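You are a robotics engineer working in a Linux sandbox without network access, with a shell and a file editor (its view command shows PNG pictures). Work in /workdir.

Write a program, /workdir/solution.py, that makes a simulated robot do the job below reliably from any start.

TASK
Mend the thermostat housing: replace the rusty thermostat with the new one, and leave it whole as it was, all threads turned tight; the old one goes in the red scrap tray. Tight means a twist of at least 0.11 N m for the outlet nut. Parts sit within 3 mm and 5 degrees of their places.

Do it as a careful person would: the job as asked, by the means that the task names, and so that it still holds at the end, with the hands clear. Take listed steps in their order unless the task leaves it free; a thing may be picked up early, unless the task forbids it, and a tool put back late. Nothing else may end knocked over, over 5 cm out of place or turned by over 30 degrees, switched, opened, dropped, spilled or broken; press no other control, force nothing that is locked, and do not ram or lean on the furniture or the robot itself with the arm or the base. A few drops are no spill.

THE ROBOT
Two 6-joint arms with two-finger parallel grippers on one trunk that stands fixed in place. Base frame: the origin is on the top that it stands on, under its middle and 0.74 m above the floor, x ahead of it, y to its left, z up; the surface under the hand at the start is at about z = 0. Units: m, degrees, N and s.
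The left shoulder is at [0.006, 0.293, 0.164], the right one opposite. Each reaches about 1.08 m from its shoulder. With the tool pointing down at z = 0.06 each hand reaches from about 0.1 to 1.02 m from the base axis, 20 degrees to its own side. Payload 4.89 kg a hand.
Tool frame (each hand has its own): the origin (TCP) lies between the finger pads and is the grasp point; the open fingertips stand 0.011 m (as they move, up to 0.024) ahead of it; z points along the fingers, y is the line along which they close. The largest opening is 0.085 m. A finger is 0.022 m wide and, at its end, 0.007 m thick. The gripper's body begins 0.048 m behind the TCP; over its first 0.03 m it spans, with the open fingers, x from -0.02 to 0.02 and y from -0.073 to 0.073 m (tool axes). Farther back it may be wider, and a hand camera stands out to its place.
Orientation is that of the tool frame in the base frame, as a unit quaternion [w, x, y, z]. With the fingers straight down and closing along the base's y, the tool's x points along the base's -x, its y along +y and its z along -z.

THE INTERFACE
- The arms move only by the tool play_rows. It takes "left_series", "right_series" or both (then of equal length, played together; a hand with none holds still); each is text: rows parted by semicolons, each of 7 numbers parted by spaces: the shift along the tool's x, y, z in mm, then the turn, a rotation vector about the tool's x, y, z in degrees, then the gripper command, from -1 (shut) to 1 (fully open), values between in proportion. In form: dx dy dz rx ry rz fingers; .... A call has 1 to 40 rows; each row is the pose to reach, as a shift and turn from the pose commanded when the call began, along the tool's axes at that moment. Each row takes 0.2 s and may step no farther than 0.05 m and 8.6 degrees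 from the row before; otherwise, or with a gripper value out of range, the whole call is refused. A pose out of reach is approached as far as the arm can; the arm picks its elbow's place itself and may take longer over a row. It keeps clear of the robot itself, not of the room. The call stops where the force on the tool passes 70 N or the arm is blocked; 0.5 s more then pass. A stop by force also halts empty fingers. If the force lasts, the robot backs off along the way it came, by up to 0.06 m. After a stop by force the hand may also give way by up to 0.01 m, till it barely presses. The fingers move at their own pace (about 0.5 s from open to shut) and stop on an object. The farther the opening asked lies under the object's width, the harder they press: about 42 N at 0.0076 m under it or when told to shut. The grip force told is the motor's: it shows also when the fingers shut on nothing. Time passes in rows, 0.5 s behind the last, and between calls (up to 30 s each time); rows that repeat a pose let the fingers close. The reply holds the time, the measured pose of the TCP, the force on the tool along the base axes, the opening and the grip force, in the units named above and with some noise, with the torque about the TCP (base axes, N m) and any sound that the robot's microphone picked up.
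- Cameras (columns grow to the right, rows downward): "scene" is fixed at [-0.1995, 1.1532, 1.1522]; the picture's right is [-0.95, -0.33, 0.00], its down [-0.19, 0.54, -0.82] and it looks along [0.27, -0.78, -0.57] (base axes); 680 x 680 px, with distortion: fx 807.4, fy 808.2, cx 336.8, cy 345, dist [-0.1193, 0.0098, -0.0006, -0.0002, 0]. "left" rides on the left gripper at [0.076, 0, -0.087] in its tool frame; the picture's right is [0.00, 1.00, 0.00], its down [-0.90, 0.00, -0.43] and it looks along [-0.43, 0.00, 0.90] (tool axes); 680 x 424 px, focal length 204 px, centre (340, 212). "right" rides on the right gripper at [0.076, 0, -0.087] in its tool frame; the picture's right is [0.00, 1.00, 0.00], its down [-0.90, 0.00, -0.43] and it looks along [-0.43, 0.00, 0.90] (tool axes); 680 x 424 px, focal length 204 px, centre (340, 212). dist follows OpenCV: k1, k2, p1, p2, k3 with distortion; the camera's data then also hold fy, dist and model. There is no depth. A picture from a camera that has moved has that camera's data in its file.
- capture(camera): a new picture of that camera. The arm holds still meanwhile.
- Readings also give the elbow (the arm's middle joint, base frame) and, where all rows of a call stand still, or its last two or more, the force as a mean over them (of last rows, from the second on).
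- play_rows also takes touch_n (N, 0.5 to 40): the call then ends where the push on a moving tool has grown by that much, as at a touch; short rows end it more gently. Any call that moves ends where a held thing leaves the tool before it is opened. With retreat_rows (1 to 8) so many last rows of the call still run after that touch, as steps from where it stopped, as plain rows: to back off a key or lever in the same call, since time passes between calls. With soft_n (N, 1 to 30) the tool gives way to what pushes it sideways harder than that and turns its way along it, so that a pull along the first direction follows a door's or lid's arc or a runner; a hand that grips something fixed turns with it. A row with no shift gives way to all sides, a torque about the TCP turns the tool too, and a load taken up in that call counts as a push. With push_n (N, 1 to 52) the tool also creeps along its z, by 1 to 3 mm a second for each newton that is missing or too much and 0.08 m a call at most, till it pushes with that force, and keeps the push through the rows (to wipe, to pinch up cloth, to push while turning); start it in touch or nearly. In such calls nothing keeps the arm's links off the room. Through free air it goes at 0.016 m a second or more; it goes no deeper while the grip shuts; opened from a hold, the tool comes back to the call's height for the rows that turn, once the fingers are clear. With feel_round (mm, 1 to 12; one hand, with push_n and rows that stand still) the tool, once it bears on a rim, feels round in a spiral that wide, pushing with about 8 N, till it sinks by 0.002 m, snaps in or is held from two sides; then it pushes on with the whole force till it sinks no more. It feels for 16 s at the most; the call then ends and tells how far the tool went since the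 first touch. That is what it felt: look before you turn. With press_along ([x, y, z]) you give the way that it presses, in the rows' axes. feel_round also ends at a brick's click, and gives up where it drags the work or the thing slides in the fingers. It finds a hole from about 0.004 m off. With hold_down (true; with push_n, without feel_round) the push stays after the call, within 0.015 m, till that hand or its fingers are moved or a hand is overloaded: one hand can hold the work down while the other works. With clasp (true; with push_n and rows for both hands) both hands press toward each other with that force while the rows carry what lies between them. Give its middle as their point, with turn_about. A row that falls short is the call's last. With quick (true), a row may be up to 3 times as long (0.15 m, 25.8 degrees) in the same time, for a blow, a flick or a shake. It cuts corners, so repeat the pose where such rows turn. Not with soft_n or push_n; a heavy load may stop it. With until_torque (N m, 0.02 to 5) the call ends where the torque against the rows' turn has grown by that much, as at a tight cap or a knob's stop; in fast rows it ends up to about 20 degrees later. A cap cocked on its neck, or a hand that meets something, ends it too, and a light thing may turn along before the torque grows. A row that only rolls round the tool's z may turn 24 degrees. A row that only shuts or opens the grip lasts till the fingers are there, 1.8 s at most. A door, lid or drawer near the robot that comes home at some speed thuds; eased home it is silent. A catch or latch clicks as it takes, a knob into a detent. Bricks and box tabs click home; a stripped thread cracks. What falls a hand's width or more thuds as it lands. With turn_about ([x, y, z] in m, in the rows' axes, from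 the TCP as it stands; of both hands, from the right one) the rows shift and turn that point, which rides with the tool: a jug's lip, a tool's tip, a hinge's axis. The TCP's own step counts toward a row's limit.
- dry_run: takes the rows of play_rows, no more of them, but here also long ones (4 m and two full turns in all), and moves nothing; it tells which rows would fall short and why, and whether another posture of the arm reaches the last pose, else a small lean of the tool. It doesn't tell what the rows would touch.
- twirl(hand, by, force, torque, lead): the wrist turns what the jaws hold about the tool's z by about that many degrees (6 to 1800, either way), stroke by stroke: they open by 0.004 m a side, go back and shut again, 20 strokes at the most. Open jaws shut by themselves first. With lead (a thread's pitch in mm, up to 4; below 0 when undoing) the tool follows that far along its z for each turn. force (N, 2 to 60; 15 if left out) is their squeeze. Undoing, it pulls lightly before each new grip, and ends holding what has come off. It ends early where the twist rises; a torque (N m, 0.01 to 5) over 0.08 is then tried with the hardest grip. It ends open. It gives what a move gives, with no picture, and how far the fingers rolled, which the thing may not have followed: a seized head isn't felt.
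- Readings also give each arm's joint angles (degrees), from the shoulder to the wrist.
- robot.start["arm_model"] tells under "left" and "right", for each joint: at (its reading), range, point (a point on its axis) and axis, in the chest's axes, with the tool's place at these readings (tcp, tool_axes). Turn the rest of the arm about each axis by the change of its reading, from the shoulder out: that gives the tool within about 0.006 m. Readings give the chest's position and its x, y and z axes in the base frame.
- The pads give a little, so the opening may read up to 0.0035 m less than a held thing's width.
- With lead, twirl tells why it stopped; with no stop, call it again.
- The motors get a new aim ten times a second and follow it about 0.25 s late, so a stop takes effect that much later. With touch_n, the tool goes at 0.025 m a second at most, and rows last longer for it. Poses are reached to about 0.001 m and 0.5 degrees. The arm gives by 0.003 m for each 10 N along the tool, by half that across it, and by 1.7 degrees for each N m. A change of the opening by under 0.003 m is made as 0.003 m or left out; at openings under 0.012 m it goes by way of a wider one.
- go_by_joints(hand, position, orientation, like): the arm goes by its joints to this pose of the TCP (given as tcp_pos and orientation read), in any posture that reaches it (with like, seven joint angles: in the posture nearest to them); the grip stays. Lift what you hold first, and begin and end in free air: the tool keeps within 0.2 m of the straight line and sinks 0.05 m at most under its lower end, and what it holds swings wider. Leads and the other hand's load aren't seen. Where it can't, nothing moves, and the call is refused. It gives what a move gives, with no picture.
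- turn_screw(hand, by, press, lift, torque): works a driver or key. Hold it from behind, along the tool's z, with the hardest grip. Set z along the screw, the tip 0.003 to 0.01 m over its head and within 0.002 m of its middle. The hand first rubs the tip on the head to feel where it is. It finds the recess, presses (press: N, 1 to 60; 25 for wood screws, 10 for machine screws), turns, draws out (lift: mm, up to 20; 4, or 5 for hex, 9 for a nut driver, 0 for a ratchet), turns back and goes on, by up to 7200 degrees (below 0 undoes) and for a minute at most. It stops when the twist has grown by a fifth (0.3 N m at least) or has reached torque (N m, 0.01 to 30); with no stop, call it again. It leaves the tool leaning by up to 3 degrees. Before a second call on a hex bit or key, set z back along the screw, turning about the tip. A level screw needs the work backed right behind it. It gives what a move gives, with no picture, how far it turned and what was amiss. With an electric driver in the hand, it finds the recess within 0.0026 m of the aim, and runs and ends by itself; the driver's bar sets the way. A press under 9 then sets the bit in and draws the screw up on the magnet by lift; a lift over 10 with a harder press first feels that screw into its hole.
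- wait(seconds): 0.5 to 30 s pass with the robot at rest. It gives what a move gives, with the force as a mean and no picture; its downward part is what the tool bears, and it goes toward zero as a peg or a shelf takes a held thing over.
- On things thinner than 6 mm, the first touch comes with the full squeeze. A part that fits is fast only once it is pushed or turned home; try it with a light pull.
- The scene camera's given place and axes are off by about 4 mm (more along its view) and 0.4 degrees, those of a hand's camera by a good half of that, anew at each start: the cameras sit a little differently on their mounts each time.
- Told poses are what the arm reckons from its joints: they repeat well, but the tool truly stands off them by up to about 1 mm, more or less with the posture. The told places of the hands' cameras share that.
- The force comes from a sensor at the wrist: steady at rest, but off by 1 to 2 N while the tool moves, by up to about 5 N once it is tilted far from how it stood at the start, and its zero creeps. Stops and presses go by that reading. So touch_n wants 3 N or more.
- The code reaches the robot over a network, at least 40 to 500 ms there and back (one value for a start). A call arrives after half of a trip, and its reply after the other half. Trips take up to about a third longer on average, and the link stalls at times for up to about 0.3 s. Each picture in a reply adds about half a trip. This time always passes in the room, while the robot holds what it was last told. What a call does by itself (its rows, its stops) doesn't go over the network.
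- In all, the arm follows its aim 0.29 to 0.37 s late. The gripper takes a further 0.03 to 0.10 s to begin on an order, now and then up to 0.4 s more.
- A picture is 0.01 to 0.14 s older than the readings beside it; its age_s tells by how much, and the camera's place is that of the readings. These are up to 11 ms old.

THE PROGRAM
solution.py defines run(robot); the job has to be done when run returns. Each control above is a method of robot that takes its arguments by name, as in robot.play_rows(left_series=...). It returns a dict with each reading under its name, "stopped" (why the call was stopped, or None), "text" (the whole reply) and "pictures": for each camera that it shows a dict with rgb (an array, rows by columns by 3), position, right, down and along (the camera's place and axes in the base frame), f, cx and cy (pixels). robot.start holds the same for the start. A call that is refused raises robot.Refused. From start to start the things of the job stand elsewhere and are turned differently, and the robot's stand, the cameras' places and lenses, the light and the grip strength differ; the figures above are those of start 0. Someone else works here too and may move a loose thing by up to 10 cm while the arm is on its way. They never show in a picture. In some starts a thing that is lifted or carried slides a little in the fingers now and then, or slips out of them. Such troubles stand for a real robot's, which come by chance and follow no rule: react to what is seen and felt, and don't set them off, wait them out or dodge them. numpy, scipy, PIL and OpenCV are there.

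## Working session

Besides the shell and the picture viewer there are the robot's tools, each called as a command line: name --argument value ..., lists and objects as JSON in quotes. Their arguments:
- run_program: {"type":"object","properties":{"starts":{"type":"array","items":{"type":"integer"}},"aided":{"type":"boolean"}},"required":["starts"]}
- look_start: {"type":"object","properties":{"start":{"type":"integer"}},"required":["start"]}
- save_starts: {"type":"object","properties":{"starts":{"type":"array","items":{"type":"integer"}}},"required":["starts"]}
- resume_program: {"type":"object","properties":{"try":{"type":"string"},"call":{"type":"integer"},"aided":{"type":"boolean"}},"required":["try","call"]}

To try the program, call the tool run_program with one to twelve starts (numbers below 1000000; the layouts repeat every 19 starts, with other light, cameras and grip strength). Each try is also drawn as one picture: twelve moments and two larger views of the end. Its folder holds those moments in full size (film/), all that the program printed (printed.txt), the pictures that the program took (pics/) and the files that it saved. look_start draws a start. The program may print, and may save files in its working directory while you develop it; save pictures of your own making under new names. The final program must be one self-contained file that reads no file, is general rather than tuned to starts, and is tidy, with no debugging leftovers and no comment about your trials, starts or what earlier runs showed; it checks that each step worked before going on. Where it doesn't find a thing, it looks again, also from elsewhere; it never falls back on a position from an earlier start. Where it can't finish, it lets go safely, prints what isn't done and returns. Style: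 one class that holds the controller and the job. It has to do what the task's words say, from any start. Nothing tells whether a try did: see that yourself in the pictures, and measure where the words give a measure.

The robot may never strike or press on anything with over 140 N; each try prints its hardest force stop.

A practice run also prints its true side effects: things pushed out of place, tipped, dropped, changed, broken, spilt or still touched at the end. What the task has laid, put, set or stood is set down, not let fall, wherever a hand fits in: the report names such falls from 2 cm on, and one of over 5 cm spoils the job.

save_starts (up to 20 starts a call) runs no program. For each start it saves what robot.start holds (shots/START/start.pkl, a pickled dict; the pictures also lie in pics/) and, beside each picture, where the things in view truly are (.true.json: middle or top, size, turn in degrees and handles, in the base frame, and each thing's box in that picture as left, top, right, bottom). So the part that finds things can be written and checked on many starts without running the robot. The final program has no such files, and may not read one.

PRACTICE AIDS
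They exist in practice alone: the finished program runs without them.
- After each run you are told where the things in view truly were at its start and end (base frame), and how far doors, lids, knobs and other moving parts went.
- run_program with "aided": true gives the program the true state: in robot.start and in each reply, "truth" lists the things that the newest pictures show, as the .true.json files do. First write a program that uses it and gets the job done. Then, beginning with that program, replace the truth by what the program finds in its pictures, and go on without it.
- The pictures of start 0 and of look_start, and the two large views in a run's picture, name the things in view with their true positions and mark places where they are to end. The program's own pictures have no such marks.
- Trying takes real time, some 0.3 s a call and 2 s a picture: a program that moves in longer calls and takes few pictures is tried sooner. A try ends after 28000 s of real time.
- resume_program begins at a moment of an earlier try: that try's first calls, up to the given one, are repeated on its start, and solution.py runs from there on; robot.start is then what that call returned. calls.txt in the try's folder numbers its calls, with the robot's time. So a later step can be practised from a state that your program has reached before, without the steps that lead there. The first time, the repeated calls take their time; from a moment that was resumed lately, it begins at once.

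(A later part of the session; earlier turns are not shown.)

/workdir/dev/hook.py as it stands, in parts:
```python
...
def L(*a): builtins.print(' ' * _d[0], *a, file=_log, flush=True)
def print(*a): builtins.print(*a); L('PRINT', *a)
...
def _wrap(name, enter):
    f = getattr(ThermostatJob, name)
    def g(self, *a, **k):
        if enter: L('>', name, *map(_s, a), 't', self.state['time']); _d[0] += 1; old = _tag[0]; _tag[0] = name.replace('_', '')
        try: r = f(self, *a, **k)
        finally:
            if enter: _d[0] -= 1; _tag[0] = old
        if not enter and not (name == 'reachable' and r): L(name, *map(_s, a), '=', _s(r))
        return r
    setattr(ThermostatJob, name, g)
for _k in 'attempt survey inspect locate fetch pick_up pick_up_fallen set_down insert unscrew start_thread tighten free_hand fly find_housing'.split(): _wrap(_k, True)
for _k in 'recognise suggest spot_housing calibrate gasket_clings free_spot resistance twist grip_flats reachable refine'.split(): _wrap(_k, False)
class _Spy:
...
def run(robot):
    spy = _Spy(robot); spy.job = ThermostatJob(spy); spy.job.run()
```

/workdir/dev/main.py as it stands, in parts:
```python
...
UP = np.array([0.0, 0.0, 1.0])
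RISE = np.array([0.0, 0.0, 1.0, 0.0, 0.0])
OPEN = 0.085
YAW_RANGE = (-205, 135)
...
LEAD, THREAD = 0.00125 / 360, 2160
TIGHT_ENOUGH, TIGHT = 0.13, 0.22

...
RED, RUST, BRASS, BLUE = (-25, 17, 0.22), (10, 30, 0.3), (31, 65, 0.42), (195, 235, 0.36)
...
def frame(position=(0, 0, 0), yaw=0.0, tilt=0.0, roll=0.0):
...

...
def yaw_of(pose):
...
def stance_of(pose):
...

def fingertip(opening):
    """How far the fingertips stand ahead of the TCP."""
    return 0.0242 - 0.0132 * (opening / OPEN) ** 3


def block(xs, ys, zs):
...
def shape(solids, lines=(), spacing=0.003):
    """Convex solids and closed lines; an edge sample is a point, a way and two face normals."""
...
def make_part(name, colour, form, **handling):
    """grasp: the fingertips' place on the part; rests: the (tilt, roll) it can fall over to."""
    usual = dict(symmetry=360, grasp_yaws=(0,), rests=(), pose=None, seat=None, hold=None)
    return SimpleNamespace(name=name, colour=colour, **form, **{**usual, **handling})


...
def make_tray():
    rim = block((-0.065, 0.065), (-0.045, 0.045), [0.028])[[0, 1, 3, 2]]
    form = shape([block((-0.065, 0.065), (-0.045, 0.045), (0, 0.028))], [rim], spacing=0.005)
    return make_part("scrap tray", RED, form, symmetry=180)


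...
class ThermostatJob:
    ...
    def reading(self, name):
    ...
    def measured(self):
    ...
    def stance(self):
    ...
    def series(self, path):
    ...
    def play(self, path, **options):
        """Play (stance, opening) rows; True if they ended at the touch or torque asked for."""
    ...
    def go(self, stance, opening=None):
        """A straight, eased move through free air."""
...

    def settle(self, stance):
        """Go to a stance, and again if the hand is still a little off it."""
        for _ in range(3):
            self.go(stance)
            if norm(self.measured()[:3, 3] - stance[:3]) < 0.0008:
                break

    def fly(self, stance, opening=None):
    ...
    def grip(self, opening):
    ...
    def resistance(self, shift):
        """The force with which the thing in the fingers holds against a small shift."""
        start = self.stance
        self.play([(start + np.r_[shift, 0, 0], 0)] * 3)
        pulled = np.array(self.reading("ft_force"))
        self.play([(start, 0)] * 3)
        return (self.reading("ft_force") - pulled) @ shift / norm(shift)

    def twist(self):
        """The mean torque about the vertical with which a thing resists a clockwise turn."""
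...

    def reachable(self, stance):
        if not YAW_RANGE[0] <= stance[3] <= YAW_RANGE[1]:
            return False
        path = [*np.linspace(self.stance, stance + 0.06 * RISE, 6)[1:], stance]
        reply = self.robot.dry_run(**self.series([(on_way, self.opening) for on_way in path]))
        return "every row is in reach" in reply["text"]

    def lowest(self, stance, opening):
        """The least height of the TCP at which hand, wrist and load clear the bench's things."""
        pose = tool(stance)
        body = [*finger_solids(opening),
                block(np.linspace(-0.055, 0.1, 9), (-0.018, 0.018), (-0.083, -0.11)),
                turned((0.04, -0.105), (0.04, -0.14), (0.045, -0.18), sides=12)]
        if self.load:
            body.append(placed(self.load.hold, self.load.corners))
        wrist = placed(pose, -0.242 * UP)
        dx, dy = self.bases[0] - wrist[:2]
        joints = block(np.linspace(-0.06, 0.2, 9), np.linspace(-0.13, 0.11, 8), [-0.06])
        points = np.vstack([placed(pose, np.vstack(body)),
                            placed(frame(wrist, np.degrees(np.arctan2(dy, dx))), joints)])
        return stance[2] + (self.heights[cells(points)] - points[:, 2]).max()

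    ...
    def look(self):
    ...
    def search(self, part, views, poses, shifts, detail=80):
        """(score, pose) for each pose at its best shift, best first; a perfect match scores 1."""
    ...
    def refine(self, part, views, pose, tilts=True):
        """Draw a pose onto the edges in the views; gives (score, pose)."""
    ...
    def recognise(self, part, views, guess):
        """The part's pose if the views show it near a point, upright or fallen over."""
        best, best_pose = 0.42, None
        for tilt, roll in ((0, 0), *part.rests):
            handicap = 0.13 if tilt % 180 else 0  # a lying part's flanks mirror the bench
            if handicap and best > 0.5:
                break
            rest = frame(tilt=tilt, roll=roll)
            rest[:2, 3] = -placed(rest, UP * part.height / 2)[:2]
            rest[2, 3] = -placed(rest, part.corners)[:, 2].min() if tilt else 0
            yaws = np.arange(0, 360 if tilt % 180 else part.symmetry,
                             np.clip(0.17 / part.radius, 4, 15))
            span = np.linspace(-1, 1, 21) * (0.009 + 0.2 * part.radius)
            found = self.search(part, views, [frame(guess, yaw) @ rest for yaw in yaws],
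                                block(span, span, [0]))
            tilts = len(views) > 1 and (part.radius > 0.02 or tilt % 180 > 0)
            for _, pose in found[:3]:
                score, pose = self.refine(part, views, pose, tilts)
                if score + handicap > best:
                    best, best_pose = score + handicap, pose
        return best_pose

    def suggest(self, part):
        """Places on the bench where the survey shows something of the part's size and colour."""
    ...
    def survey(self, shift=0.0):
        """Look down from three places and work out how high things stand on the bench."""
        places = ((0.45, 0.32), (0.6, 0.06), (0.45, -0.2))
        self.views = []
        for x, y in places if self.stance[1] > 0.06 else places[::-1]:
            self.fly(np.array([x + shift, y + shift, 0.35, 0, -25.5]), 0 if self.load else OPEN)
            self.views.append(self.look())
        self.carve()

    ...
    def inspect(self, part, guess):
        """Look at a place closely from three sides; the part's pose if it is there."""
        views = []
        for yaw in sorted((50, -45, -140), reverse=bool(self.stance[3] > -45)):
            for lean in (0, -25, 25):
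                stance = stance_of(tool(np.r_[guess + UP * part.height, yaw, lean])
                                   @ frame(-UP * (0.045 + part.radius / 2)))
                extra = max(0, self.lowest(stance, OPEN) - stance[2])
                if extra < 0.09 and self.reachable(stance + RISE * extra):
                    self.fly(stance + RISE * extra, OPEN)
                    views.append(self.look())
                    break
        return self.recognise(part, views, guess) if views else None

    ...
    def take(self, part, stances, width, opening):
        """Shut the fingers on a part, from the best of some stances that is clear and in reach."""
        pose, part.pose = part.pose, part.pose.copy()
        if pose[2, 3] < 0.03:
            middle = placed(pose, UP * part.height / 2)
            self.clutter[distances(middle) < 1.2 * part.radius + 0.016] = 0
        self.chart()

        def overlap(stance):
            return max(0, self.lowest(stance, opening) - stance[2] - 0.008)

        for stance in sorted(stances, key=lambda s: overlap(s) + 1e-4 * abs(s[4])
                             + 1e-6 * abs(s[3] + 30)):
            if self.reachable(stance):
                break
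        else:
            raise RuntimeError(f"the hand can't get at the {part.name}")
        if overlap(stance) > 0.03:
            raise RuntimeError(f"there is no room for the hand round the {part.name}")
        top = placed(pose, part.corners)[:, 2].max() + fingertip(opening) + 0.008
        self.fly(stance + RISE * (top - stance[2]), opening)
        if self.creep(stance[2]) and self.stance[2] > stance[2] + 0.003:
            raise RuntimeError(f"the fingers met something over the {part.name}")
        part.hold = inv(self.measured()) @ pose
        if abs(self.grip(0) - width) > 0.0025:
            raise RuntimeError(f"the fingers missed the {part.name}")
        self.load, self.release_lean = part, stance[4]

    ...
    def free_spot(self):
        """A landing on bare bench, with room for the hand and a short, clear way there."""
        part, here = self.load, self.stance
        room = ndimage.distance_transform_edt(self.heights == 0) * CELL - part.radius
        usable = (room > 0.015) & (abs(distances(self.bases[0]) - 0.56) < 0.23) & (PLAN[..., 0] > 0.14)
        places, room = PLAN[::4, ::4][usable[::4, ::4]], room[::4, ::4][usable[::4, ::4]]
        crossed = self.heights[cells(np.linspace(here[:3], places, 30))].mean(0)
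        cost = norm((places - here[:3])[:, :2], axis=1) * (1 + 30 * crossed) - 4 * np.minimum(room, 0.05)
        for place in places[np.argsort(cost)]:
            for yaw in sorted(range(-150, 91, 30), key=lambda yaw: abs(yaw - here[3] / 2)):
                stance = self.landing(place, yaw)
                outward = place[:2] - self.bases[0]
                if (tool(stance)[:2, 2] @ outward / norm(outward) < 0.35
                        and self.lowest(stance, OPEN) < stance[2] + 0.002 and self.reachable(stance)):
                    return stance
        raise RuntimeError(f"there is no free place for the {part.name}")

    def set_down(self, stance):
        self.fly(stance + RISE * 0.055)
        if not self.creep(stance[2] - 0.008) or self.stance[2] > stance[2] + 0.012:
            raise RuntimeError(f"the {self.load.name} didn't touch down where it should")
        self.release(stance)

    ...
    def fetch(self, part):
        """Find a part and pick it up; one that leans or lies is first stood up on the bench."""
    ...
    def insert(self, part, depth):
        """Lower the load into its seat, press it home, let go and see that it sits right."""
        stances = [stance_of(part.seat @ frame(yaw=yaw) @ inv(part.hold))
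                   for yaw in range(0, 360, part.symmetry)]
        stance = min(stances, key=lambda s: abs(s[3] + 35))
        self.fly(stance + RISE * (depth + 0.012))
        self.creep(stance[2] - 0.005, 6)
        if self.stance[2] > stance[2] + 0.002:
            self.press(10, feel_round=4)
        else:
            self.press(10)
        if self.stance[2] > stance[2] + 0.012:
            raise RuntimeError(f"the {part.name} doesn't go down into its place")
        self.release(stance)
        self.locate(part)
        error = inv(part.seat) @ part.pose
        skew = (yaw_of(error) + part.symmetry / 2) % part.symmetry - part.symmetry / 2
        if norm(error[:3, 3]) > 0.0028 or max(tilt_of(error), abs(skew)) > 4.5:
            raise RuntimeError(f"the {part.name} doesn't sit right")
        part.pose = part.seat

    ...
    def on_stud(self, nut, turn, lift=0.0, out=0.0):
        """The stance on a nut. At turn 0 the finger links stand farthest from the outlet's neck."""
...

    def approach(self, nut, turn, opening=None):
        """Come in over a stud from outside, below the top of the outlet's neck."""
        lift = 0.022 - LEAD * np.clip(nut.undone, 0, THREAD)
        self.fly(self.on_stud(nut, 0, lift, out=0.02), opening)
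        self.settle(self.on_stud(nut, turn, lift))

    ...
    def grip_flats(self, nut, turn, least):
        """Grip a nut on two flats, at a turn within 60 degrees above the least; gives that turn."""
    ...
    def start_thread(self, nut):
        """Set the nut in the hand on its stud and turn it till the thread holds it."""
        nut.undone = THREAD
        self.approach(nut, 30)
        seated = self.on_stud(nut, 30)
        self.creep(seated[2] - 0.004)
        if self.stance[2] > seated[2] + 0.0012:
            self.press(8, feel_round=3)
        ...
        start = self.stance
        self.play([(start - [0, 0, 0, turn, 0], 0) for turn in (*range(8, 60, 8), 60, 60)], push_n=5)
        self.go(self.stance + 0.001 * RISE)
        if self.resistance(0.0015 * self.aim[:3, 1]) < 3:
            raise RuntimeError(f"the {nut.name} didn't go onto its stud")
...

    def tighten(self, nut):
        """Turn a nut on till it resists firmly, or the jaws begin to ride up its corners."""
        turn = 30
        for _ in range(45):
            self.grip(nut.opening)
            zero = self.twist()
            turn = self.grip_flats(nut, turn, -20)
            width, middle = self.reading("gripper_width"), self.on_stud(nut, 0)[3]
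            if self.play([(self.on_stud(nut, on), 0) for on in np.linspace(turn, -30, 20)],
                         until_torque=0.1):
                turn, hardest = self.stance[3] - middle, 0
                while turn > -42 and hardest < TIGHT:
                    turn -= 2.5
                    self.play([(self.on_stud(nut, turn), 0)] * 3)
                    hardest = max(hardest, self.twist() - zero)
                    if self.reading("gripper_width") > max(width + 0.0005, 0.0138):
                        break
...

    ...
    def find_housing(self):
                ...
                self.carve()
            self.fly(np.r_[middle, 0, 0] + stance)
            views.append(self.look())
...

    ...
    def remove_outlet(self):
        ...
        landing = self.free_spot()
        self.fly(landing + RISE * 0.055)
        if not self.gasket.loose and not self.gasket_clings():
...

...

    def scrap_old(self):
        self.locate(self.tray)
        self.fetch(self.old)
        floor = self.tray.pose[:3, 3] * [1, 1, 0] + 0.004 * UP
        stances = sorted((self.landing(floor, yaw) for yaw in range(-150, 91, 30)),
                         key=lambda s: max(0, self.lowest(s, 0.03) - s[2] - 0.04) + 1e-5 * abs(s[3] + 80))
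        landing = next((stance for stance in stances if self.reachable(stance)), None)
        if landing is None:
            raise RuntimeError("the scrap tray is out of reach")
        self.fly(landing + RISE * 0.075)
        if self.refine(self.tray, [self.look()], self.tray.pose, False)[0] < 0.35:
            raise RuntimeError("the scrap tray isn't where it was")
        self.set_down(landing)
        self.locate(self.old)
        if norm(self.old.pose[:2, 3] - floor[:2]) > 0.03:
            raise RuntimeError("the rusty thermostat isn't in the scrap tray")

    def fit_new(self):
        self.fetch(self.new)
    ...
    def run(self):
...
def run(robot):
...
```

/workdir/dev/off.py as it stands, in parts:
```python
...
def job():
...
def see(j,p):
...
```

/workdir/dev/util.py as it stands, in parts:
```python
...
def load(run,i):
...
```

```bash
cd /workdir && cp dev/main.py dev/main_v1.py && python - <<'E'
import re
s=open('dev/main.py').read()
def rep(a,b,cnt=1):
    global s
    assert s.count(a)==cnt,(s.count(a),a)
    s=s.replace(a,b)
def repdef(name,new):
    global s
    m=re.search(r'    def %s\(self.*?(?=\n    (def |# ----|@))'%name,s,re.S); assert m,name
    s=s[:m.start()]+new+s[m.end()+(1 if not new else 0):]
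rep('''    rim = block((-0.065, 0.065), (-0.045, 0.045), [0.028])[[0, 1, 3, 2]]
    form = shape([block((-0.065, 0.065), (-0.045, 0.045), (0, 0.028))], [rim], spacing=0.005)
    return make_part("scrap tray", RED, form, symmetry=180)''','''    box = block((-0.07, 0.07), (-0.05, 0.05), (0, 0.028))
    form = shape([box], [box[[1, 3, 7, 5]]], spacing=0.005)
    return make_part("scrap tray", RED, form, symmetry=180)''')
rep('''def fingertip(opening):''','''def between(stances, count):
    """So many stances on each leg of the way through the given ones."""
    return np.vstack([np.linspace(a, b, count + 1)[1:] for a, b in zip(stances, stances[1:])])


def fingertip(opening):''')
repdef('settle','''    def settle(self, stance):
        """Go to a stance, and again while the hand is still a little off it."""
        for _ in range(3):
            error = stance_of(self.measured()) - stance
            if norm(error[:3]) > 0.0008 or norm(error[3:]) > 1:
                self.go(stance)
''')
repdef('fly','''    def routes(self, stance, opening):
        """Ways to a stance over whatever stands there: straight, and by the bench's middle."""
        here, widths = self.stance, np.unique(np.linspace(self.opening, opening, 4))
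        for via in ([], [np.r_[0.4, 0.05, 0, end[3:]] for end in (here, stance)]):
            corners = np.array([here, *via, stance])
            height = max(self.lowest(*case) for case in product(between(corners, 50), widths))
            corners[:, 2] = np.maximum(corners[:, 2], height)
            yield [*corners, stance]

    def in_reach(self, route):
        path = [(stance, self.opening) for stance in between([self.stance, *route], 8)]
        return "every row is in reach" in self.robot.dry_run(**self.series(path))["text"]

    def reachable(self, stance, opening):
        return (YAW_RANGE[0] <= stance[3] <= YAW_RANGE[1]
                and any(map(self.in_reach, self.routes(stance, opening))))

    def fly(self, stance, opening=0.0):
        """Go to a stance by the first way that the arm can follow, else as near as it gets."""
        for route in self.routes(stance, opening):
            if self.in_reach(route):
                break
        if route[0][2] > self.stance[2] + 0.002:
            self.go(route[0])
        for corner in route[1:-1]:
            self.go(corner, opening)
        if route[-2][2] > stance[2]:
            self.go(stance)
''')
# drop the old reachable
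i=s.rindex('    def reachable(self, stance):'); j=s.index('    def lowest'); s=s[:i]+s[j:]
repdef('twist','''    def twist(self, stance):
        """Step to a stance; gives the torque about the vertical against a clockwise turn."""
        self.play([(stance, self.opening)] * 4)
        return self.reading("moment")[2]
''')
rep('self.reachable(stance + RISE * extra)','self.reachable(stance + RISE * extra, OPEN)')
rep('''            if self.reachable(stance):
                break''','''            if self.reachable(stance, opening):
                break''')
rep('''                        and self.lowest(stance, OPEN) < stance[2] + 0.002 and self.reachable(stance)):''','''                        and self.lowest(stance, OPEN) < stance[2] + 0.002
                        and self.reachable(stance, 0)):''')
rep('''            span = np.linspace(-1, 1, 21) * (0.009 + 0.2 * part.radius)
''','''            reach = 0.007 + 0.45 * part.radius
            span = np.arange(-reach, reach, 0.001 + 0.016 * part.radius)
''')
repdef('locate','''    def guesses(self, part):
        """Places to look for a part: where it was last, then what surveys show like it."""
        last = None if part.pose is None else part.pose[:3, 3]
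        if last is not None:
            seated = part.seat is not None and norm((part.pose - part.seat)[:2, 3]) < 0.03
            yield part.seat[:3, 3] if seated else last
        for shift in (0.0, -0.07, 0.07):
            if shift or last is not None:
                self.survey(shift)
            places = self.suggest(part)[:4]
            yield from places if last is None else places[np.argsort(norm(places - last, axis=1))]

    def locate(self, part):
        for guess in self.guesses(part):
            pose = self.inspect(part, guess)
            if pose is not None:
                part.pose = pose
                return
        raise RuntimeError(f"the {part.name} isn't to be seen")
''')
rep('''        self.fly(stance + RISE * (top - stance[2]), opening)
''','''        self.fly(stance + RISE * (top - stance[2]), opening)
        self.settle(stance + RISE * (top - stance[2]))
''')
rep('''        self.fly(stance + RISE * (depth + 0.012))
''','''        self.fly(stance + RISE * (depth + 0.012))
        self.settle(stance + RISE * (depth + 0.012))
''')
rep('def approach(self, nut, turn, opening=None):','def approach(self, nut, turn, opening):')
rep('self.approach(nut, 30)','self.approach(nut, 30, 0)')
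rep('if self.resistance(0.0015 * self.aim[:3, 1]) < 3:','if self.resistance(0.0025 * self.aim[:3, 1]) < 4:')
repdef('tighten','''    def tighten(self, nut):
        """Turn a nut on in small steps till it resists firmly or the jaws ride up its corners."""
        turn = 30
        for _ in range(45):
            self.grip(nut.opening)
            zero = self.twist(self.stance)
            turn = self.grip_flats(nut, turn, -20)
            riding, hardest = max(self.reading("gripper_width") + 0.0005, 0.0138), 0
            while turn > -40 and hardest < TIGHT and self.reading("gripper_width") < riding:
                turn -= 5 if hardest < 0.06 else 2.5
                hardest = max(hardest, self.twist(self.on_stud(nut, turn)) - zero)
            if hardest >= (TIGHT_ENOUGH if turn > -40 else TIGHT):
                return
            nut.undone -= 60
        raise RuntimeError(f"the {nut.name} doesn't come tight")
''')
rep('TIGHT_ENOUGH, TIGHT = 0.13, 0.22','TIGHT_ENOUGH, TIGHT = 0.13, 0.24')
repdef('scrap_old','''    def scrap_old(self):
        self.locate(self.tray)
        self.fetch(self.old)
        floor = self.tray.pose[:3, 3] * [1, 1, 0] + 0.004 * UP
        stances = [self.landing(floor, yaw) for yaw in (-90, -60, -120, -30, -150, 0, 30, 60, 90)]
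        stances.sort(key=lambda stance: max(0.04, self.lowest(stance, 0.03) - stance[2]))
        landing = next((stance for stance in stances if self.reachable(stance, 0)), None)
        if landing is None:
            raise RuntimeError("the scrap tray is out of reach")
        self.fly(landing + RISE * 0.075)
        if self.refine(self.tray, [self.look()], self.tray.pose, False)[0] < 0.35:
            raise RuntimeError("the scrap tray isn't where it was")
        self.set_down(landing)
        self.locate(self.old)
        self.locate(self.tray)
        if any(abs(inv(self.tray.pose) @ self.old.pose)[:2, 3] > (0.06, 0.04)):
            raise RuntimeError("the rusty thermostat isn't in the scrap tray")
''')
open('dev/main.py','w').write(s)

h=open('dev/hook.py').read()
h=h.replace("grip_flats reachable refine","grip_flats reachable in_reach refine").replace("not (name == 'reachable' and r)","not (name in ('reachable', 'in_reach') and r)").replace("resistance twist grip","resistance grip")
h=h.replace("    setattr(ThermostatJob, name, g)","    g.__name__ = name\n    setattr(ThermostatJob, name, g)")
h=h.replace("spy.job.run()","""spy.job.run()
    j = spy.job
    if robot.start.get('truth') is not None and j.housing is not None:
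        j.go(np.r_[j.housing[:2, 3] + [0.03, 0], 0.3, 0, -25]); j.look()
        for t in _truth[0] or []:
            if 'centre' in t: L('END', t['name'], np.array(t['centre']) - j.housing[:3, 3], t['yaw'], t['tilt'])
            else: L('END', t)""")
open('dev/hook.py','w').write(h)
E
cat dev/main.py dev/hook.py > solution.py; python -m pyflakes dev/main.py 2>/dev/null; cat > dev/t8.py <<'E'
from off import *
j=job(); ims=[]; V=[]
for i in (35,36,37,41):
    p=load('014_start19',i); j.mount=p['mount']
    if p['load']: j.load=j.old; j.old.hold=p['load'][1]
    V.append(see(j,p))
t=time.time(); pose=j.recognise(j.tray,V[:3],np.array([0.144,-0.108,0])); print(pose[:3,3],yaw_of(pose),j.refine(j.tray,V[:3],pose)[0],j.refine(j.tray,V[3:],pose,False)[0],time.time()-t)
for d in ([0.02,0,0],[0,0.02,0],pose[:3,0]*0.03,pose[:3,1]*0.03,-pose[:3,0]*0.03,-pose[:3,0]*0.06,pose[:3,0]*0.06): print(j.refine(j.tray,V[3:],frame(d)@pose,False)[0])
t=time.time(); j.opening=0.085; r=list(j.routes(np.array([0.2,0.2,0.1,30,0]),0.02)); print(time.time()-t, r)
E
cd dev && python t8.py
```

```text
[ 0.1465 -0.0792  0.    ] 107.66404242577312 0.9311157042260566 0.9532370538714486 0.8389878273010254
-0.01867093182908945
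0.25530350005596814
0.4842120936722459
0.1636821372191573
0.3582729771625686
0.2811463856047751
0.33897709344276716
0.15905356407165527 [[array([  0.144 ,  -0.0823,   0.3331, -89.9191,  -0.0809]), array([ 0.2   ,  0.2   ,  0.3331, 30.    ,  0.    ]), array([ 0.2,  0.2,  0.1, 30. ,  0. ])], [array([  0.144 ,  -0.0823,   0.3331, -89.9191,  -0.0809]), array([  0.4   ,   0.05  ,   0.3331, -89.9191,  -0.0809]), array([ 0.4   ,  0.05  ,  0.3331, 30.    ,  0.    ]), array([ 0.2   ,  0.2   ,  0.3331, 30.    ,  0.    ]), array([ 0.2,  0.2,  0.1, 30. ,  0. ])]]
```

```bash
cd /workdir && cat > dev/ed.py <<'E'
import re
P='/workdir/dev/main.py'
s=open(P).read()
def rep(a,b,cnt=1):
    global s
    assert s.count(a)==cnt,(s.count(a),a)
    s=s.replace(a,b)
def repdef(name,new):
    global s
    m=re.search(r'    def %s\(self.*?(?=\n    (def |# ----|@)|\n\ndef )'%name,s,re.S); assert m,name
    s=s[:m.start()]+new+s[m.end()+(1 if not new else 0):]
def save():
    open(P,'w').write(s); open('/workdir/solution.py','w').write(s+open('/workdir/dev/hook.py').read())
E
cd dev && python - <<'E'
from ed import *
rep('OPEN = 0.085','OPEN, SHUT = 0.085, 0.0')
rep('def fly(self, stance, opening=0.0):','def fly(self, stance, opening):')
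rep('0 if self.load else OPEN','SHUT if self.load else OPEN')
rep('self.reachable(stance, 0)','self.reachable(stance, SHUT)',2)
rep('self.fly(stance + RISE * 0.055)','self.fly(stance + RISE * 0.055, SHUT)')
rep('self.fly(stance + RISE * (depth + 0.012))','self.fly(stance + RISE * (depth + 0.012), SHUT)')
rep('self.fly(np.r_[middle, 0, 0] + stance)','self.fly(np.r_[middle, 0, 0] + stance, OPEN)')
rep('self.fly(landing + RISE * 0.055)','self.fly(landing + RISE * 0.055, SHUT)')
rep('self.fly(landing + RISE * 0.075)','self.fly(landing + RISE * 0.075, SHUT)')
rep('self.approach(nut, 30, 0)','self.approach(nut, 30, SHUT)')
rep('self.grip(0)','self.grip(SHUT)',2)
rep('np.r_[shift, 0, 0], 0)]','np.r_[shift, 0, 0], SHUT)]')
rep('[(start, 0)]','[(start, SHUT)]')
rep('turn, 0], 0) for turn','turn, 0], SHUT) for turn')
rep('self.tray.pose, False)[0] < 0.35','self.tray.pose, False)[0] < self.tray.least_score')
rep('''    usual = dict(symmetry=360, grasp_yaws=(0,), rests=(), pose=None, seat=None, hold=None)''','''    usual = dict(symmetry=360, rests=(), least_score=0.42, pose=None, seat=None, hold=None)''')
rep('RED, form, symmetry=180)','RED, form, symmetry=180, least_score=0.55)')
rep('best, best_pose = 0.42, None','best, best_pose = part.least_score, None')
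save()
E
grep -n "self.fly(" main.py
```

```text
509:            self.fly(np.array([x + shift, y + shift, 0.35, 0, -25.5]), SHUT if self.load else OPEN)
565:                    self.fly(stance + RISE * extra, OPEN)
655:        self.fly(stance + RISE * (top - stance[2]), opening)
718:        self.fly(stance + RISE * 0.055, SHUT)
754:        self.fly(stance + RISE * (depth + 0.012), SHUT)
783:        self.fly(self.on_stud(nut, 0, lift, out=0.02), opening)
896:            self.fly(np.r_[middle, 0, 0] + stance, OPEN)
926:        self.fly(landing + RISE * 0.055, SHUT)
944:        self.fly(landing + RISE * 0.075, SHUT)
```

run_program --starts '[20,21,22,23,24,25,26,27,28,29,32,37]' --aided true

```text
start 20: the program ran to its end; ended at 1667 s after 874 calls; force stops 0; side effects: none; picture: runs/015_start20/film.png
truly, at the start (base frame, m): new thermostat middle [0.208, 0.24, 0.026], turned -78.0 degrees; outlet gasket middle [0.335, 0.12, 0.077], turned -90.0 degrees; water outlet middle [0.346, 0.12, 0.109], turned -90.0 degrees; outlet nut middle [0.386, 0.12, 0.086], turned -90.0 degrees; outlet nut middle [0.306, 0.173, 0.086], turned -90.0 degrees; outlet nut middle [0.306, 0.067, 0.086], turned -90.0 degrees; red scrap tray top [0.351, -0.182, 0.004], turned -125.0 degrees; leaflet middle [0.613, 0.229, 0.133], turned -93.0 degrees; red scrap tray middle [0.351, -0.182, 0.014], turned -125.0 degrees
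truly, at the end (base frame, m): new thermostat middle [0.331, 0.119, 0.063], turned -90.0 degrees; outlet gasket middle [0.336, 0.12, 0.077], turned -90.0 degrees; water outlet middle [0.346, 0.119, 0.109], turned -90.0 degrees; outlet nut middle [0.386, 0.12, 0.086], turned -75.0 degrees; outlet nut middle [0.255, 0.077, 0.006], turned -61.0 degrees; outlet nut middle [0.306, 0.173, 0.086], turned -141.0 degrees; rusty thermostat middle [0.351, -0.182, 0.03], turned -90.0 degrees; red scrap tray top [0.351, -0.182, 0.004], turned -125.0 degrees; leaflet middle [0.613, 0.229, 0.133], turned -93.0 degrees; thermostat stand middle [0.28, 0.37, 0.017], turned -90.0 degrees; red scrap tray middle [0.351, -0.182, 0.014], turned -125.0 degrees
Trouble: the rusty thermostat slipped out of the fingers
Trouble: the hand can't get at the right nut
Trouble: the hand can't get at the right nut
Trouble: the hand can't get at the right nut
Trouble: the hand can't get at the right nut
Trouble: the hand can't get at the right nut
Not done: screw the right nut on tight

start 21: the program ran to its end; ended at 1570 s after 660 calls; force stops 0; side effects: none; picture: runs/015_start21/film.png
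truly, at the start (base frame, m): new thermostat middle [0.405, 0.146, 0.026], turned 59.0 degrees; outlet gasket middle [0.285, 0.12, 0.077], turned -90.0 degrees; water outlet middle [0.296, 0.12, 0.109], turned -90.0 degrees; outlet nut middle [0.336, 0.12, 0.086], turned -90.0 degrees; outlet nut middle [0.256, 0.173, 0.086], turned -90.0 degrees; outlet nut middle [0.256, 0.067, 0.086], turned -90.0 degrees; red scrap tray top [0.372, -0.151, 0.004], turned -127.0 degrees; red scrap tray middle [0.372, -0.151, 0.014], turned -127.0 degrees; leaflet middle [0.577, 0.143, 0.133], turned -90.0 degrees
truly, at the end (base frame, m): new thermostat middle [0.28, 0.121, 0.063], turned 90.0 degrees; outlet gasket middle [0.286, 0.12, 0.077], turned -90.0 degrees; water outlet middle [0.296, 0.12, 0.109], turned -90.0 degrees; outlet nut middle [0.336, 0.12, 0.086], turned 52.0 degrees; outlet nut middle [0.256, 0.173, 0.086], turned 48.0 degrees; outlet nut middle [0.256, 0.067, 0.086], turned -5.0 degrees; rusty thermostat middle [0.371, -0.151, 0.03], turned -90.0 degrees; red scrap tray top [0.372, -0.151, 0.004], turned -127.0 degrees; leaflet middle [0.577, 0.143, 0.133], turned -90.0 degrees; thermostat stand middle [0.23, 0.37, 0.017], turned -90.0 degrees; red scrap tray middle [0.372, -0.151, 0.014], turned -127.0 degrees
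The job is done.

start 22: the program ran to its end; ended at 1100 s after 556 calls; force stops 0; side effects: none; picture: runs/015_start22/film.png
truly, at the start (base frame, m): new thermostat middle [0.164, -0.017, 0.026], turned -48.0 degrees; outlet gasket middle [0.285, -0.03, 0.077], turned -90.0 degrees; water outlet middle [0.296, -0.03, 0.109], turned -90.0 degrees; outlet nut middle [0.336, -0.03, 0.086], turned -90.0 degrees; outlet nut middle [0.256, 0.023, 0.086], turned -90.0 degrees; outlet nut middle [0.256, -0.083, 0.086], turned -90.0 degrees; red scrap tray top [0.234, -0.282, 0.004], turned -82.0 degrees; leaflet middle [0.487, -0.096, 0.133], turned -90.0 degrees; leaflet middle [0.826, 0.05, 0.133], turned 90.0 degrees
truly, at the end (base frame, m): new thermostat middle [0.164, -0.017, 0.026], turned -48.0 degrees; outlet gasket middle [0.465, 0.313, 0.009], turned -75.0 degrees; water outlet middle [0.475, 0.316, 0.041], turned -75.0 degrees; outlet nut middle [0.364, 0.2, 0.006], turned -90.0 degrees; outlet nut middle [0.172, 0.088, 0.006], turned -89.0 degrees; outlet nut middle [0.188, -0.121, 0.006], turned -120.0 degrees; red scrap tray top [0.234, -0.282, 0.004], turned -82.0 degrees; leaflet middle [0.487, -0.096, 0.133], turned -90.0 degrees; thermostat stand middle [0.23, 0.22, 0.017], turned -90.0 degrees; red scrap tray middle [0.234, -0.282, 0.014], turned -82.0 degrees
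Trouble: the scrap tray is out of reach
Trouble: the scrap tray is out of reach
Trouble: the scrap tray is out of reach
Trouble: the scrap tray is out of reach
Trouble: the scrap tray is out of reach
Not done: put the rusty thermostat in the scrap tray; fit the new thermostat; put the gasket and the outlet back; screw the left nut on tight; screw the far nut on tight; screw the right nut on tight

start 23: the program ran to its end; ended at 1399 s after 691 calls; force stops 0; side effects: none; picture: runs/015_start23/film.png
truly, at the start (base frame, m): new thermostat middle [0.272, 0.281, 0.026], turned 27.0 degrees; outlet gasket middle [0.235, 0.07, 0.077], turned -90.0 degrees; water outlet middle [0.246, 0.07, 0.109], turned -90.0 degrees; outlet nut middle [0.286, 0.07, 0.086], turned -90.0 degrees; outlet nut middle [0.206, 0.123, 0.086], turned -90.0 degrees; outlet nut middle [0.206, 0.017, 0.086], turned -90.0 degrees; rusty thermostat middle [0.23, 0.07, 0.063], turned -90.0 degrees; red scrap tray top [0.198, -0.184, 0.004], turned -101.0 degrees; leaflet middle [0.459, 0.148, 0.133], turned -82.0 degrees
truly, at the end (base frame, m): new thermostat middle [0.23, 0.069, 0.063], turned -90.0 degrees; outlet gasket middle [0.235, 0.069, 0.076], turned -90.0 degrees; water outlet middle [0.246, 0.069, 0.109], turned -90.0 degrees; outlet nut middle [0.286, 0.07, 0.086], turned -15.0 degrees; outlet nut middle [0.206, 0.123, 0.086], turned -79.0 degrees; outlet nut middle [0.206, 0.017, 0.086], turned -8.0 degrees; rusty thermostat middle [0.199, -0.185, 0.03], turned -60.0 degrees; red scrap tray top [0.198, -0.184, 0.004], turned -101.0 degrees; leaflet middle [0.459, 0.148, 0.133], turned -82.0 degrees; thermostat stand middle [0.18, 0.32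, 0.017], turned -90.0 degrees; red scrap tray middle [0.198, -0.184, 0.014], turned -101.0 degrees
The job is done.

start 24: the program ran to its end; ended at 661 s after 315 calls; force stops 0; side effects: none; picture: runs/015_start24/film.png
truly, at the start (base frame, m): new thermostat middle [0.199, 0.055, 0.026], turned -74.0 degrees; outlet gasket middle [0.335, 0.07, 0.077], turned -90.0 degrees; water outlet middle [0.346, 0.07, 0.109], turned -90.0 degrees; outlet nut middle [0.386, 0.07, 0.086], turned -90.0 degrees; outlet nut middle [0.306, 0.123, 0.086], turned -90.0 degrees; outlet nut middle [0.306, 0.017, 0.086], turned -90.0 degrees; red scrap tray top [0.381, -0.221, 0.004], turned -76.0 degrees; leaflet middle [0.558, 0.128, 0.133], turned -103.0 degrees; red scrap tray middle [0.381, -0.221, 0.014], turned -76.0 degrees
truly, at the end (base frame, m): new thermostat middle [0.199, 0.055, 0.026], turned -74.0 degrees; outlet gasket middle [0.418, 0.505, 0.009], turned -75.0 degrees; water outlet middle [0.428, 0.508, 0.041], turned -75.0 degrees; outlet nut middle [0.428, 0.36, 0.006], turned -91.0 degrees; outlet nut middle [0.396, 0.28, 0.006], turned -59.0 degrees; outlet nut middle [0.22, -0.04, 0.006], turned -120.0 degrees; rusty thermostat middle [0.33, 0.07, 0.063], turned -90.0 degrees; red scrap tray top [0.381, -0.221, 0.004], turned -76.0 degrees; leaflet middle [0.558, 0.128, 0.133], turned -103.0 degrees; thermostat stand middle [0.28, 0.32, 0.017], turned -90.0 degrees; red scrap tray middle [0.381, -0.221, 0.014], turned -76.0 degrees
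Trouble: the fingers missed the gasket
Trouble: the fingers missed the gasket
Trouble: the fingers missed the gasket
Trouble: the fingers missed the gasket
Trouble: the fingers missed the gasket
Not done: take off the gasket; put the rusty thermostat in the scrap tray; fit the new thermostat; put the gasket and the outlet back; screw the left nut on tight; screw the far nut on tight; screw the right nut on tight

start 25: the program ran to its end; ended at 1403 s after 660 calls; force stops 0; side effects: none; picture: runs/015_start25/film.png
truly, at the start (base frame, m): new thermostat middle [0.086, 0.156, 0.026], turned -41.0 degrees; outlet gasket middle [0.285, 0.12, 0.077], turned -90.0 degrees; water outlet middle [0.296, 0.12, 0.109], turned -90.0 degrees; outlet nut middle [0.336, 0.12, 0.086], turned -90.0 degrees; outlet nut middle [0.256, 0.173, 0.086], turned -90.0 degrees; outlet nut middle [0.256, 0.067, 0.086], turned -90.0 degrees; red scrap tray top [0.29, -0.105, 0.004], turned -109.0 degrees; leaflet middle [0.524, 0.202, 0.133], turned -75.0 degrees; thermostat stand middle [0.23, 0.37, 0.017], turned -90.0 degrees; red scrap tray middle [0.29, -0.105, 0.014], turned -109.0 degrees
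truly, at the end (base frame, m): new thermostat middle [0.281, 0.12, 0.063], turned -90.0 degrees; outlet gasket middle [0.285, 0.12, 0.076], turned -90.0 degrees; water outlet middle [0.296, 0.12, 0.109], turned -90.0 degrees; outlet nut middle [0.336, 0.12, 0.086], turned -16.0 degrees; outlet nut middle [0.256, 0.173, 0.086], turned -76.0 degrees; outlet nut middle [0.256, 0.067, 0.086], turned -10.0 degrees; rusty thermostat middle [0.29, -0.105, 0.03], turned -90.0 degrees; red scrap tray top [0.29, -0.105, 0.004], turned -109.0 degrees; leaflet middle [0.524, 0.202, 0.133], turned -75.0 degrees; red scrap tray middle [0.29, -0.105, 0.014], turned -109.0 degrees; thermostat stand middle [0.23, 0.37, 0.017], turned -90.0 degrees
The job is done.

start 26: the program ran to its end; ended at 1647 s after 705 calls; force stops 0; side effects: none; picture: runs/015_start26/film.png
truly, at the start (base frame, m): new thermostat middle [0.382, 0.218, 0.026], turned -111.0 degrees; outlet gasket middle [0.335, -0.03, 0.077], turned -90.0 degrees; water outlet middle [0.346, -0.03, 0.109], turned -90.0 degrees; outlet nut middle [0.386, -0.03, 0.086], turned -90.0 degrees; outlet nut middle [0.306, 0.023, 0.086], turned -90.0 degrees; outlet nut middle [0.306, -0.083, 0.086], turned -90.0 degrees; red scrap tray top [0.31, -0.337, 0.004], turned -73.0 degrees; leaflet middle [0.531, -0.004, 0.133], turned -89.0 degrees; red scrap tray middle [0.31, -0.337, 0.014], turned -73.0 degrees; thermostat stand middle [0.28, 0.22, 0.017], turned -90.0 degrees; air flow sensor middle [0.29, -0.49, 0.013], turned 1.0 degrees
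truly, at the end (base frame, m): new thermostat middle [0.33, -0.031, 0.063], turned -90.0 degrees; outlet gasket middle [0.336, -0.03, 0.077], turned -90.0 degrees; water outlet middle [0.346, -0.03, 0.109], turned -90.0 degrees; outlet nut middle [0.386, -0.03, 0.086], turned -12.0 degrees; outlet nut middle [0.306, 0.023, 0.086], turned -77.0 degrees; outlet nut middle [0.306, -0.083, 0.086], turned -9.0 degrees; rusty thermostat middle [0.309, -0.337, 0.03], turned -60.0 degrees; red scrap tray top [0.31, -0.337, 0.004], turned -73.0 degrees; leaflet middle [0.531, -0.004, 0.133], turned -89.0 degrees; thermostat stand middle [0.28, 0.22, 0.017], turned -90.0 degrees; red scrap tray middle [0.31, -0.337, 0.014], turned -73.0 degrees
The job is done.

start 27: the program ran to its end; ended at 1438 s after 659 calls; force stops 0; side effects: none; picture: runs/015_start27/film.png
truly, at the start (base frame, m): new thermostat middle [0.223, 0.143, 0.026], turned 82.0 degrees; outlet gasket middle [0.335, 0.07, 0.077], turned -90.0 degrees; water outlet middle [0.346, 0.07, 0.109], turned -90.0 degrees; outlet nut middle [0.386, 0.07, 0.086], turned -90.0 degrees; outlet nut middle [0.306, 0.123, 0.086], turned -90.0 degrees; outlet nut middle [0.306, 0.017, 0.086], turned -90.0 degrees; red scrap tray top [0.32, -0.21, 0.004], turned -118.0 degrees; leaflet middle [0.558, 0.04, 0.133], turned -96.0 degrees; thermostat stand middle [0.28, 0.32, 0.017], turned -90.0 degrees; red scrap tray middle [0.32, -0.21, 0.014], turned -118.0 degrees
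truly, at the end (base frame, m): new thermostat middle [0.331, 0.069, 0.063], turned 90.0 degrees; outlet gasket middle [0.335, 0.07, 0.076], turned -90.0 degrees; water outlet middle [0.346, 0.069, 0.109], turned -90.0 degrees; outlet nut middle [0.386, 0.07, 0.086], turned -16.0 degrees; outlet nut middle [0.306, 0.123, 0.086], turned -81.0 degrees; outlet nut middle [0.306, 0.017, 0.086], turned -8.0 degrees; rusty thermostat middle [0.32, -0.21, 0.03], turned -90.0 degrees; red scrap tray top [0.32, -0.21, 0.004], turned -118.0 degrees; leaflet middle [0.558, 0.04, 0.133], turned -96.0 degrees; thermostat stand middle [0.28, 0.32, 0.017], turned -90.0 degrees; red scrap tray middle [0.32, -0.21, 0.014], turned -118.0 degrees
The job is done.

start 28: the program ran to its end; ended at 1387 s after 643 calls; force stops 0; side effects: none; picture: runs/015_start28/film.png
truly, at the start (base frame, m): new thermostat middle [0.159, 0.111, 0.026], turned -55.0 degrees; outlet gasket middle [0.335, 0.02, 0.077], turned -90.0 degrees; water outlet middle [0.346, 0.02, 0.109], turned -90.0 degrees; outlet nut middle [0.386, 0.02, 0.086], turned -90.0 degrees; outlet nut middle [0.306, 0.073, 0.086], turned -90.0 degrees; outlet nut middle [0.306, -0.033, 0.086], turned -90.0 degrees; red scrap tray top [0.204, -0.12, 0.004], turned -90.0 degrees; leaflet middle [0.577, -0.045, 0.133], turned -77.0 degrees; thermostat stand middle [0.28, 0.27, 0.017], turned -90.0 degrees
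truly, at the end (base frame, m): new thermostat middle [0.331, 0.02, 0.063], turned -90.0 degrees; outlet gasket middle [0.336, 0.02, 0.077], turned -90.0 degrees; water outlet middle [0.346, 0.02, 0.109], turned -90.0 degrees; outlet nut middle [0.386, 0.02, 0.086], turned -75.0 degrees; outlet nut middle [0.306, 0.073, 0.086], turned -79.0 degrees; outlet nut middle [0.306, -0.033, 0.086], turned -9.0 degrees; rusty thermostat middle [0.203, -0.12, 0.03], turned -90.0 degrees; red scrap tray top [0.204, -0.12, 0.004], turned -90.0 degrees; leaflet middle [0.577, -0.045, 0.133], turned -77.0 degrees; red scrap tray middle [0.204, -0.12, 0.014], turned -90.0 degrees; thermostat stand middle [0.28, 0.27, 0.017], turned -90.0 degrees
The job is done.

start 29: the program ran to its end; ended at 957 s after 488 calls; force stops 0; side effects: none; picture: runs/015_start29/film.png
truly, at the start (base frame, m): new thermostat middle [0.296, 0.202, 0.026], turned 2.0 degrees; outlet gasket middle [0.335, 0.07, 0.077], turned -90.0 degrees; water outlet middle [0.346, 0.07, 0.109], turned -90.0 degrees; outlet nut middle [0.386, 0.07, 0.086], turned -90.0 degrees; outlet nut middle [0.306, 0.123, 0.086], turned -90.0 degrees; outlet nut middle [0.306, 0.017, 0.086], turned -90.0 degrees; red scrap tray top [0.234, -0.123, 0.004], turned -62.0 degrees; leaflet middle [0.58, 0.084, 0.133], turned -96.0 degrees
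truly, at the end (base frame, m): new thermostat middle [0.21, 0.224, 0.024], turned 167.0 degrees; outlet gasket middle [0.433, -0.247, 0.009], turned -75.0 degrees; water outlet middle [0.443, -0.244, 0.041], turned -75.0 degrees; outlet nut middle [0.412, 0.248, 0.006], turned -89.0 degrees; outlet nut middle [0.204, 0.12, 0.006], turned -60.0 degrees; outlet nut middle [0.188, 0.04, 0.006], turned -119.0 degrees; rusty thermostat middle [0.234, -0.121, 0.03], turned -90.0 degrees; red scrap tray top [0.234, -0.123, 0.004], turned -62.0 degrees; leaflet middle [0.58, 0.084, 0.133], turned -96.0 degrees; red scrap tray middle [0.234, -0.123, 0.014], turned -62.0 degrees; thermostat stand middle [0.28, 0.32, 0.017], turned -90.0 degrees
Trouble: there is no room for the hand round the new thermostat
Trouble: there is no room for the hand round the new thermostat
Trouble: there is no room for the hand round the new thermostat
Trouble: there is no room for the hand round the new thermostat
Trouble: there is no room for the hand round the new thermostat
Not done: fit the new thermostat; put the gasket and the outlet back; screw the left nut on tight; screw the far nut on tight; screw the right nut on tight

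start 32: the program ran to its end; ended at 1326 s after 643 calls; force stops 0; side effects: none; picture: runs/015_start32/film.png
truly, at the start (base frame, m): outlet gasket middle [0.335, 0.07, 0.077], turned -90.0 degrees; water outlet middle [0.346, 0.07, 0.109], turned -90.0 degrees; outlet nut middle [0.386, 0.07, 0.086], turned -90.0 degrees; outlet nut middle [0.306, 0.123, 0.086], turned -90.0 degrees; outlet nut middle [0.306, 0.017, 0.086], turned -90.0 degrees; red scrap tray top [0.352, -0.203, 0.004], turned -71.0 degrees; leaflet middle [0.575, -0.058, 0.133], turned -95.0 degrees; thermostat stand middle [0.28, 0.32, 0.017], turned -90.0 degrees; red scrap tray middle [0.352, -0.203, 0.014], turned -71.0 degrees
truly, at the end (base frame, m): new thermostat middle [0.331, 0.07, 0.063], turned -90.0 degrees; outlet gasket middle [0.336, 0.07, 0.077], turned -90.0 degrees; water outlet middle [0.346, 0.07, 0.109], turned -90.0 degrees; outlet nut middle [0.386, 0.07, 0.086], turned -70.0 degrees; outlet nut middle [0.306, 0.123, 0.086], turned -75.0 degrees; outlet nut middle [0.306, 0.017, 0.086], turned -5.0 degrees; rusty thermostat middle [0.352, -0.203, 0.03], turned -90.0 degrees; red scrap tray top [0.352, -0.203, 0.004], turned -71.0 degrees; leaflet middle [0.575, -0.058, 0.133], turned -95.0 degrees; thermostat stand middle [0.28, 0.32, 0.017], turned -90.0 degrees; red scrap tray middle [0.352, -0.203, 0.014], turned -71.0 degrees
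The job is done.

start 37: the program ran to its end; ended at 1397 s after 666 calls; force stops 0; side effects: none; picture: runs/015_start37/film.png
truly, at the start (base frame, m): new thermostat middle [0.145, 0.145, 0.026], turned -100.0 degrees; outlet gasket middle [0.285, 0.12, 0.077], turned -90.0 degrees; water outlet middle [0.296, 0.12, 0.109], turned -90.0 degrees; outlet nut middle [0.336, 0.12, 0.086], turned -90.0 degrees; outlet nut middle [0.256, 0.173, 0.086], turned -90.0 degrees; outlet nut middle [0.256, 0.067, 0.086], turned -90.0 degrees; red scrap tray top [0.154, -0.126, 0.004], turned -80.0 degrees; leaflet middle [0.466, 0.229, 0.133], turned -89.0 degrees; thermostat stand middle [0.23, 0.37, 0.017], turned -90.0 degrees
truly, at the end (base frame, m): new thermostat middle [0.281, 0.12, 0.063], turned -90.0 degrees; outlet gasket middle [0.285, 0.12, 0.077], turned -90.0 degrees; water outlet middle [0.295, 0.12, 0.109], turned -90.0 degrees; outlet nut middle [0.336, 0.12, 0.086], turned -16.0 degrees; outlet nut middle [0.256, 0.173, 0.086], turned -77.0 degrees; outlet nut middle [0.256, 0.067, 0.086], turned -10.0 degrees; rusty thermostat middle [0.154, -0.126, 0.03], turned -90.0 degrees; red scrap tray top [0.154, -0.126, 0.004], turned -80.0 degrees; leaflet middle [0.466, 0.229, 0.133], turned -89.0 degrees; thermostat stand middle [0.23, 0.37, 0.017], turned -90.0 degrees; red scrap tray middle [0.154, -0.126, 0.014], turned -80.0 degrees
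The job is done.
```

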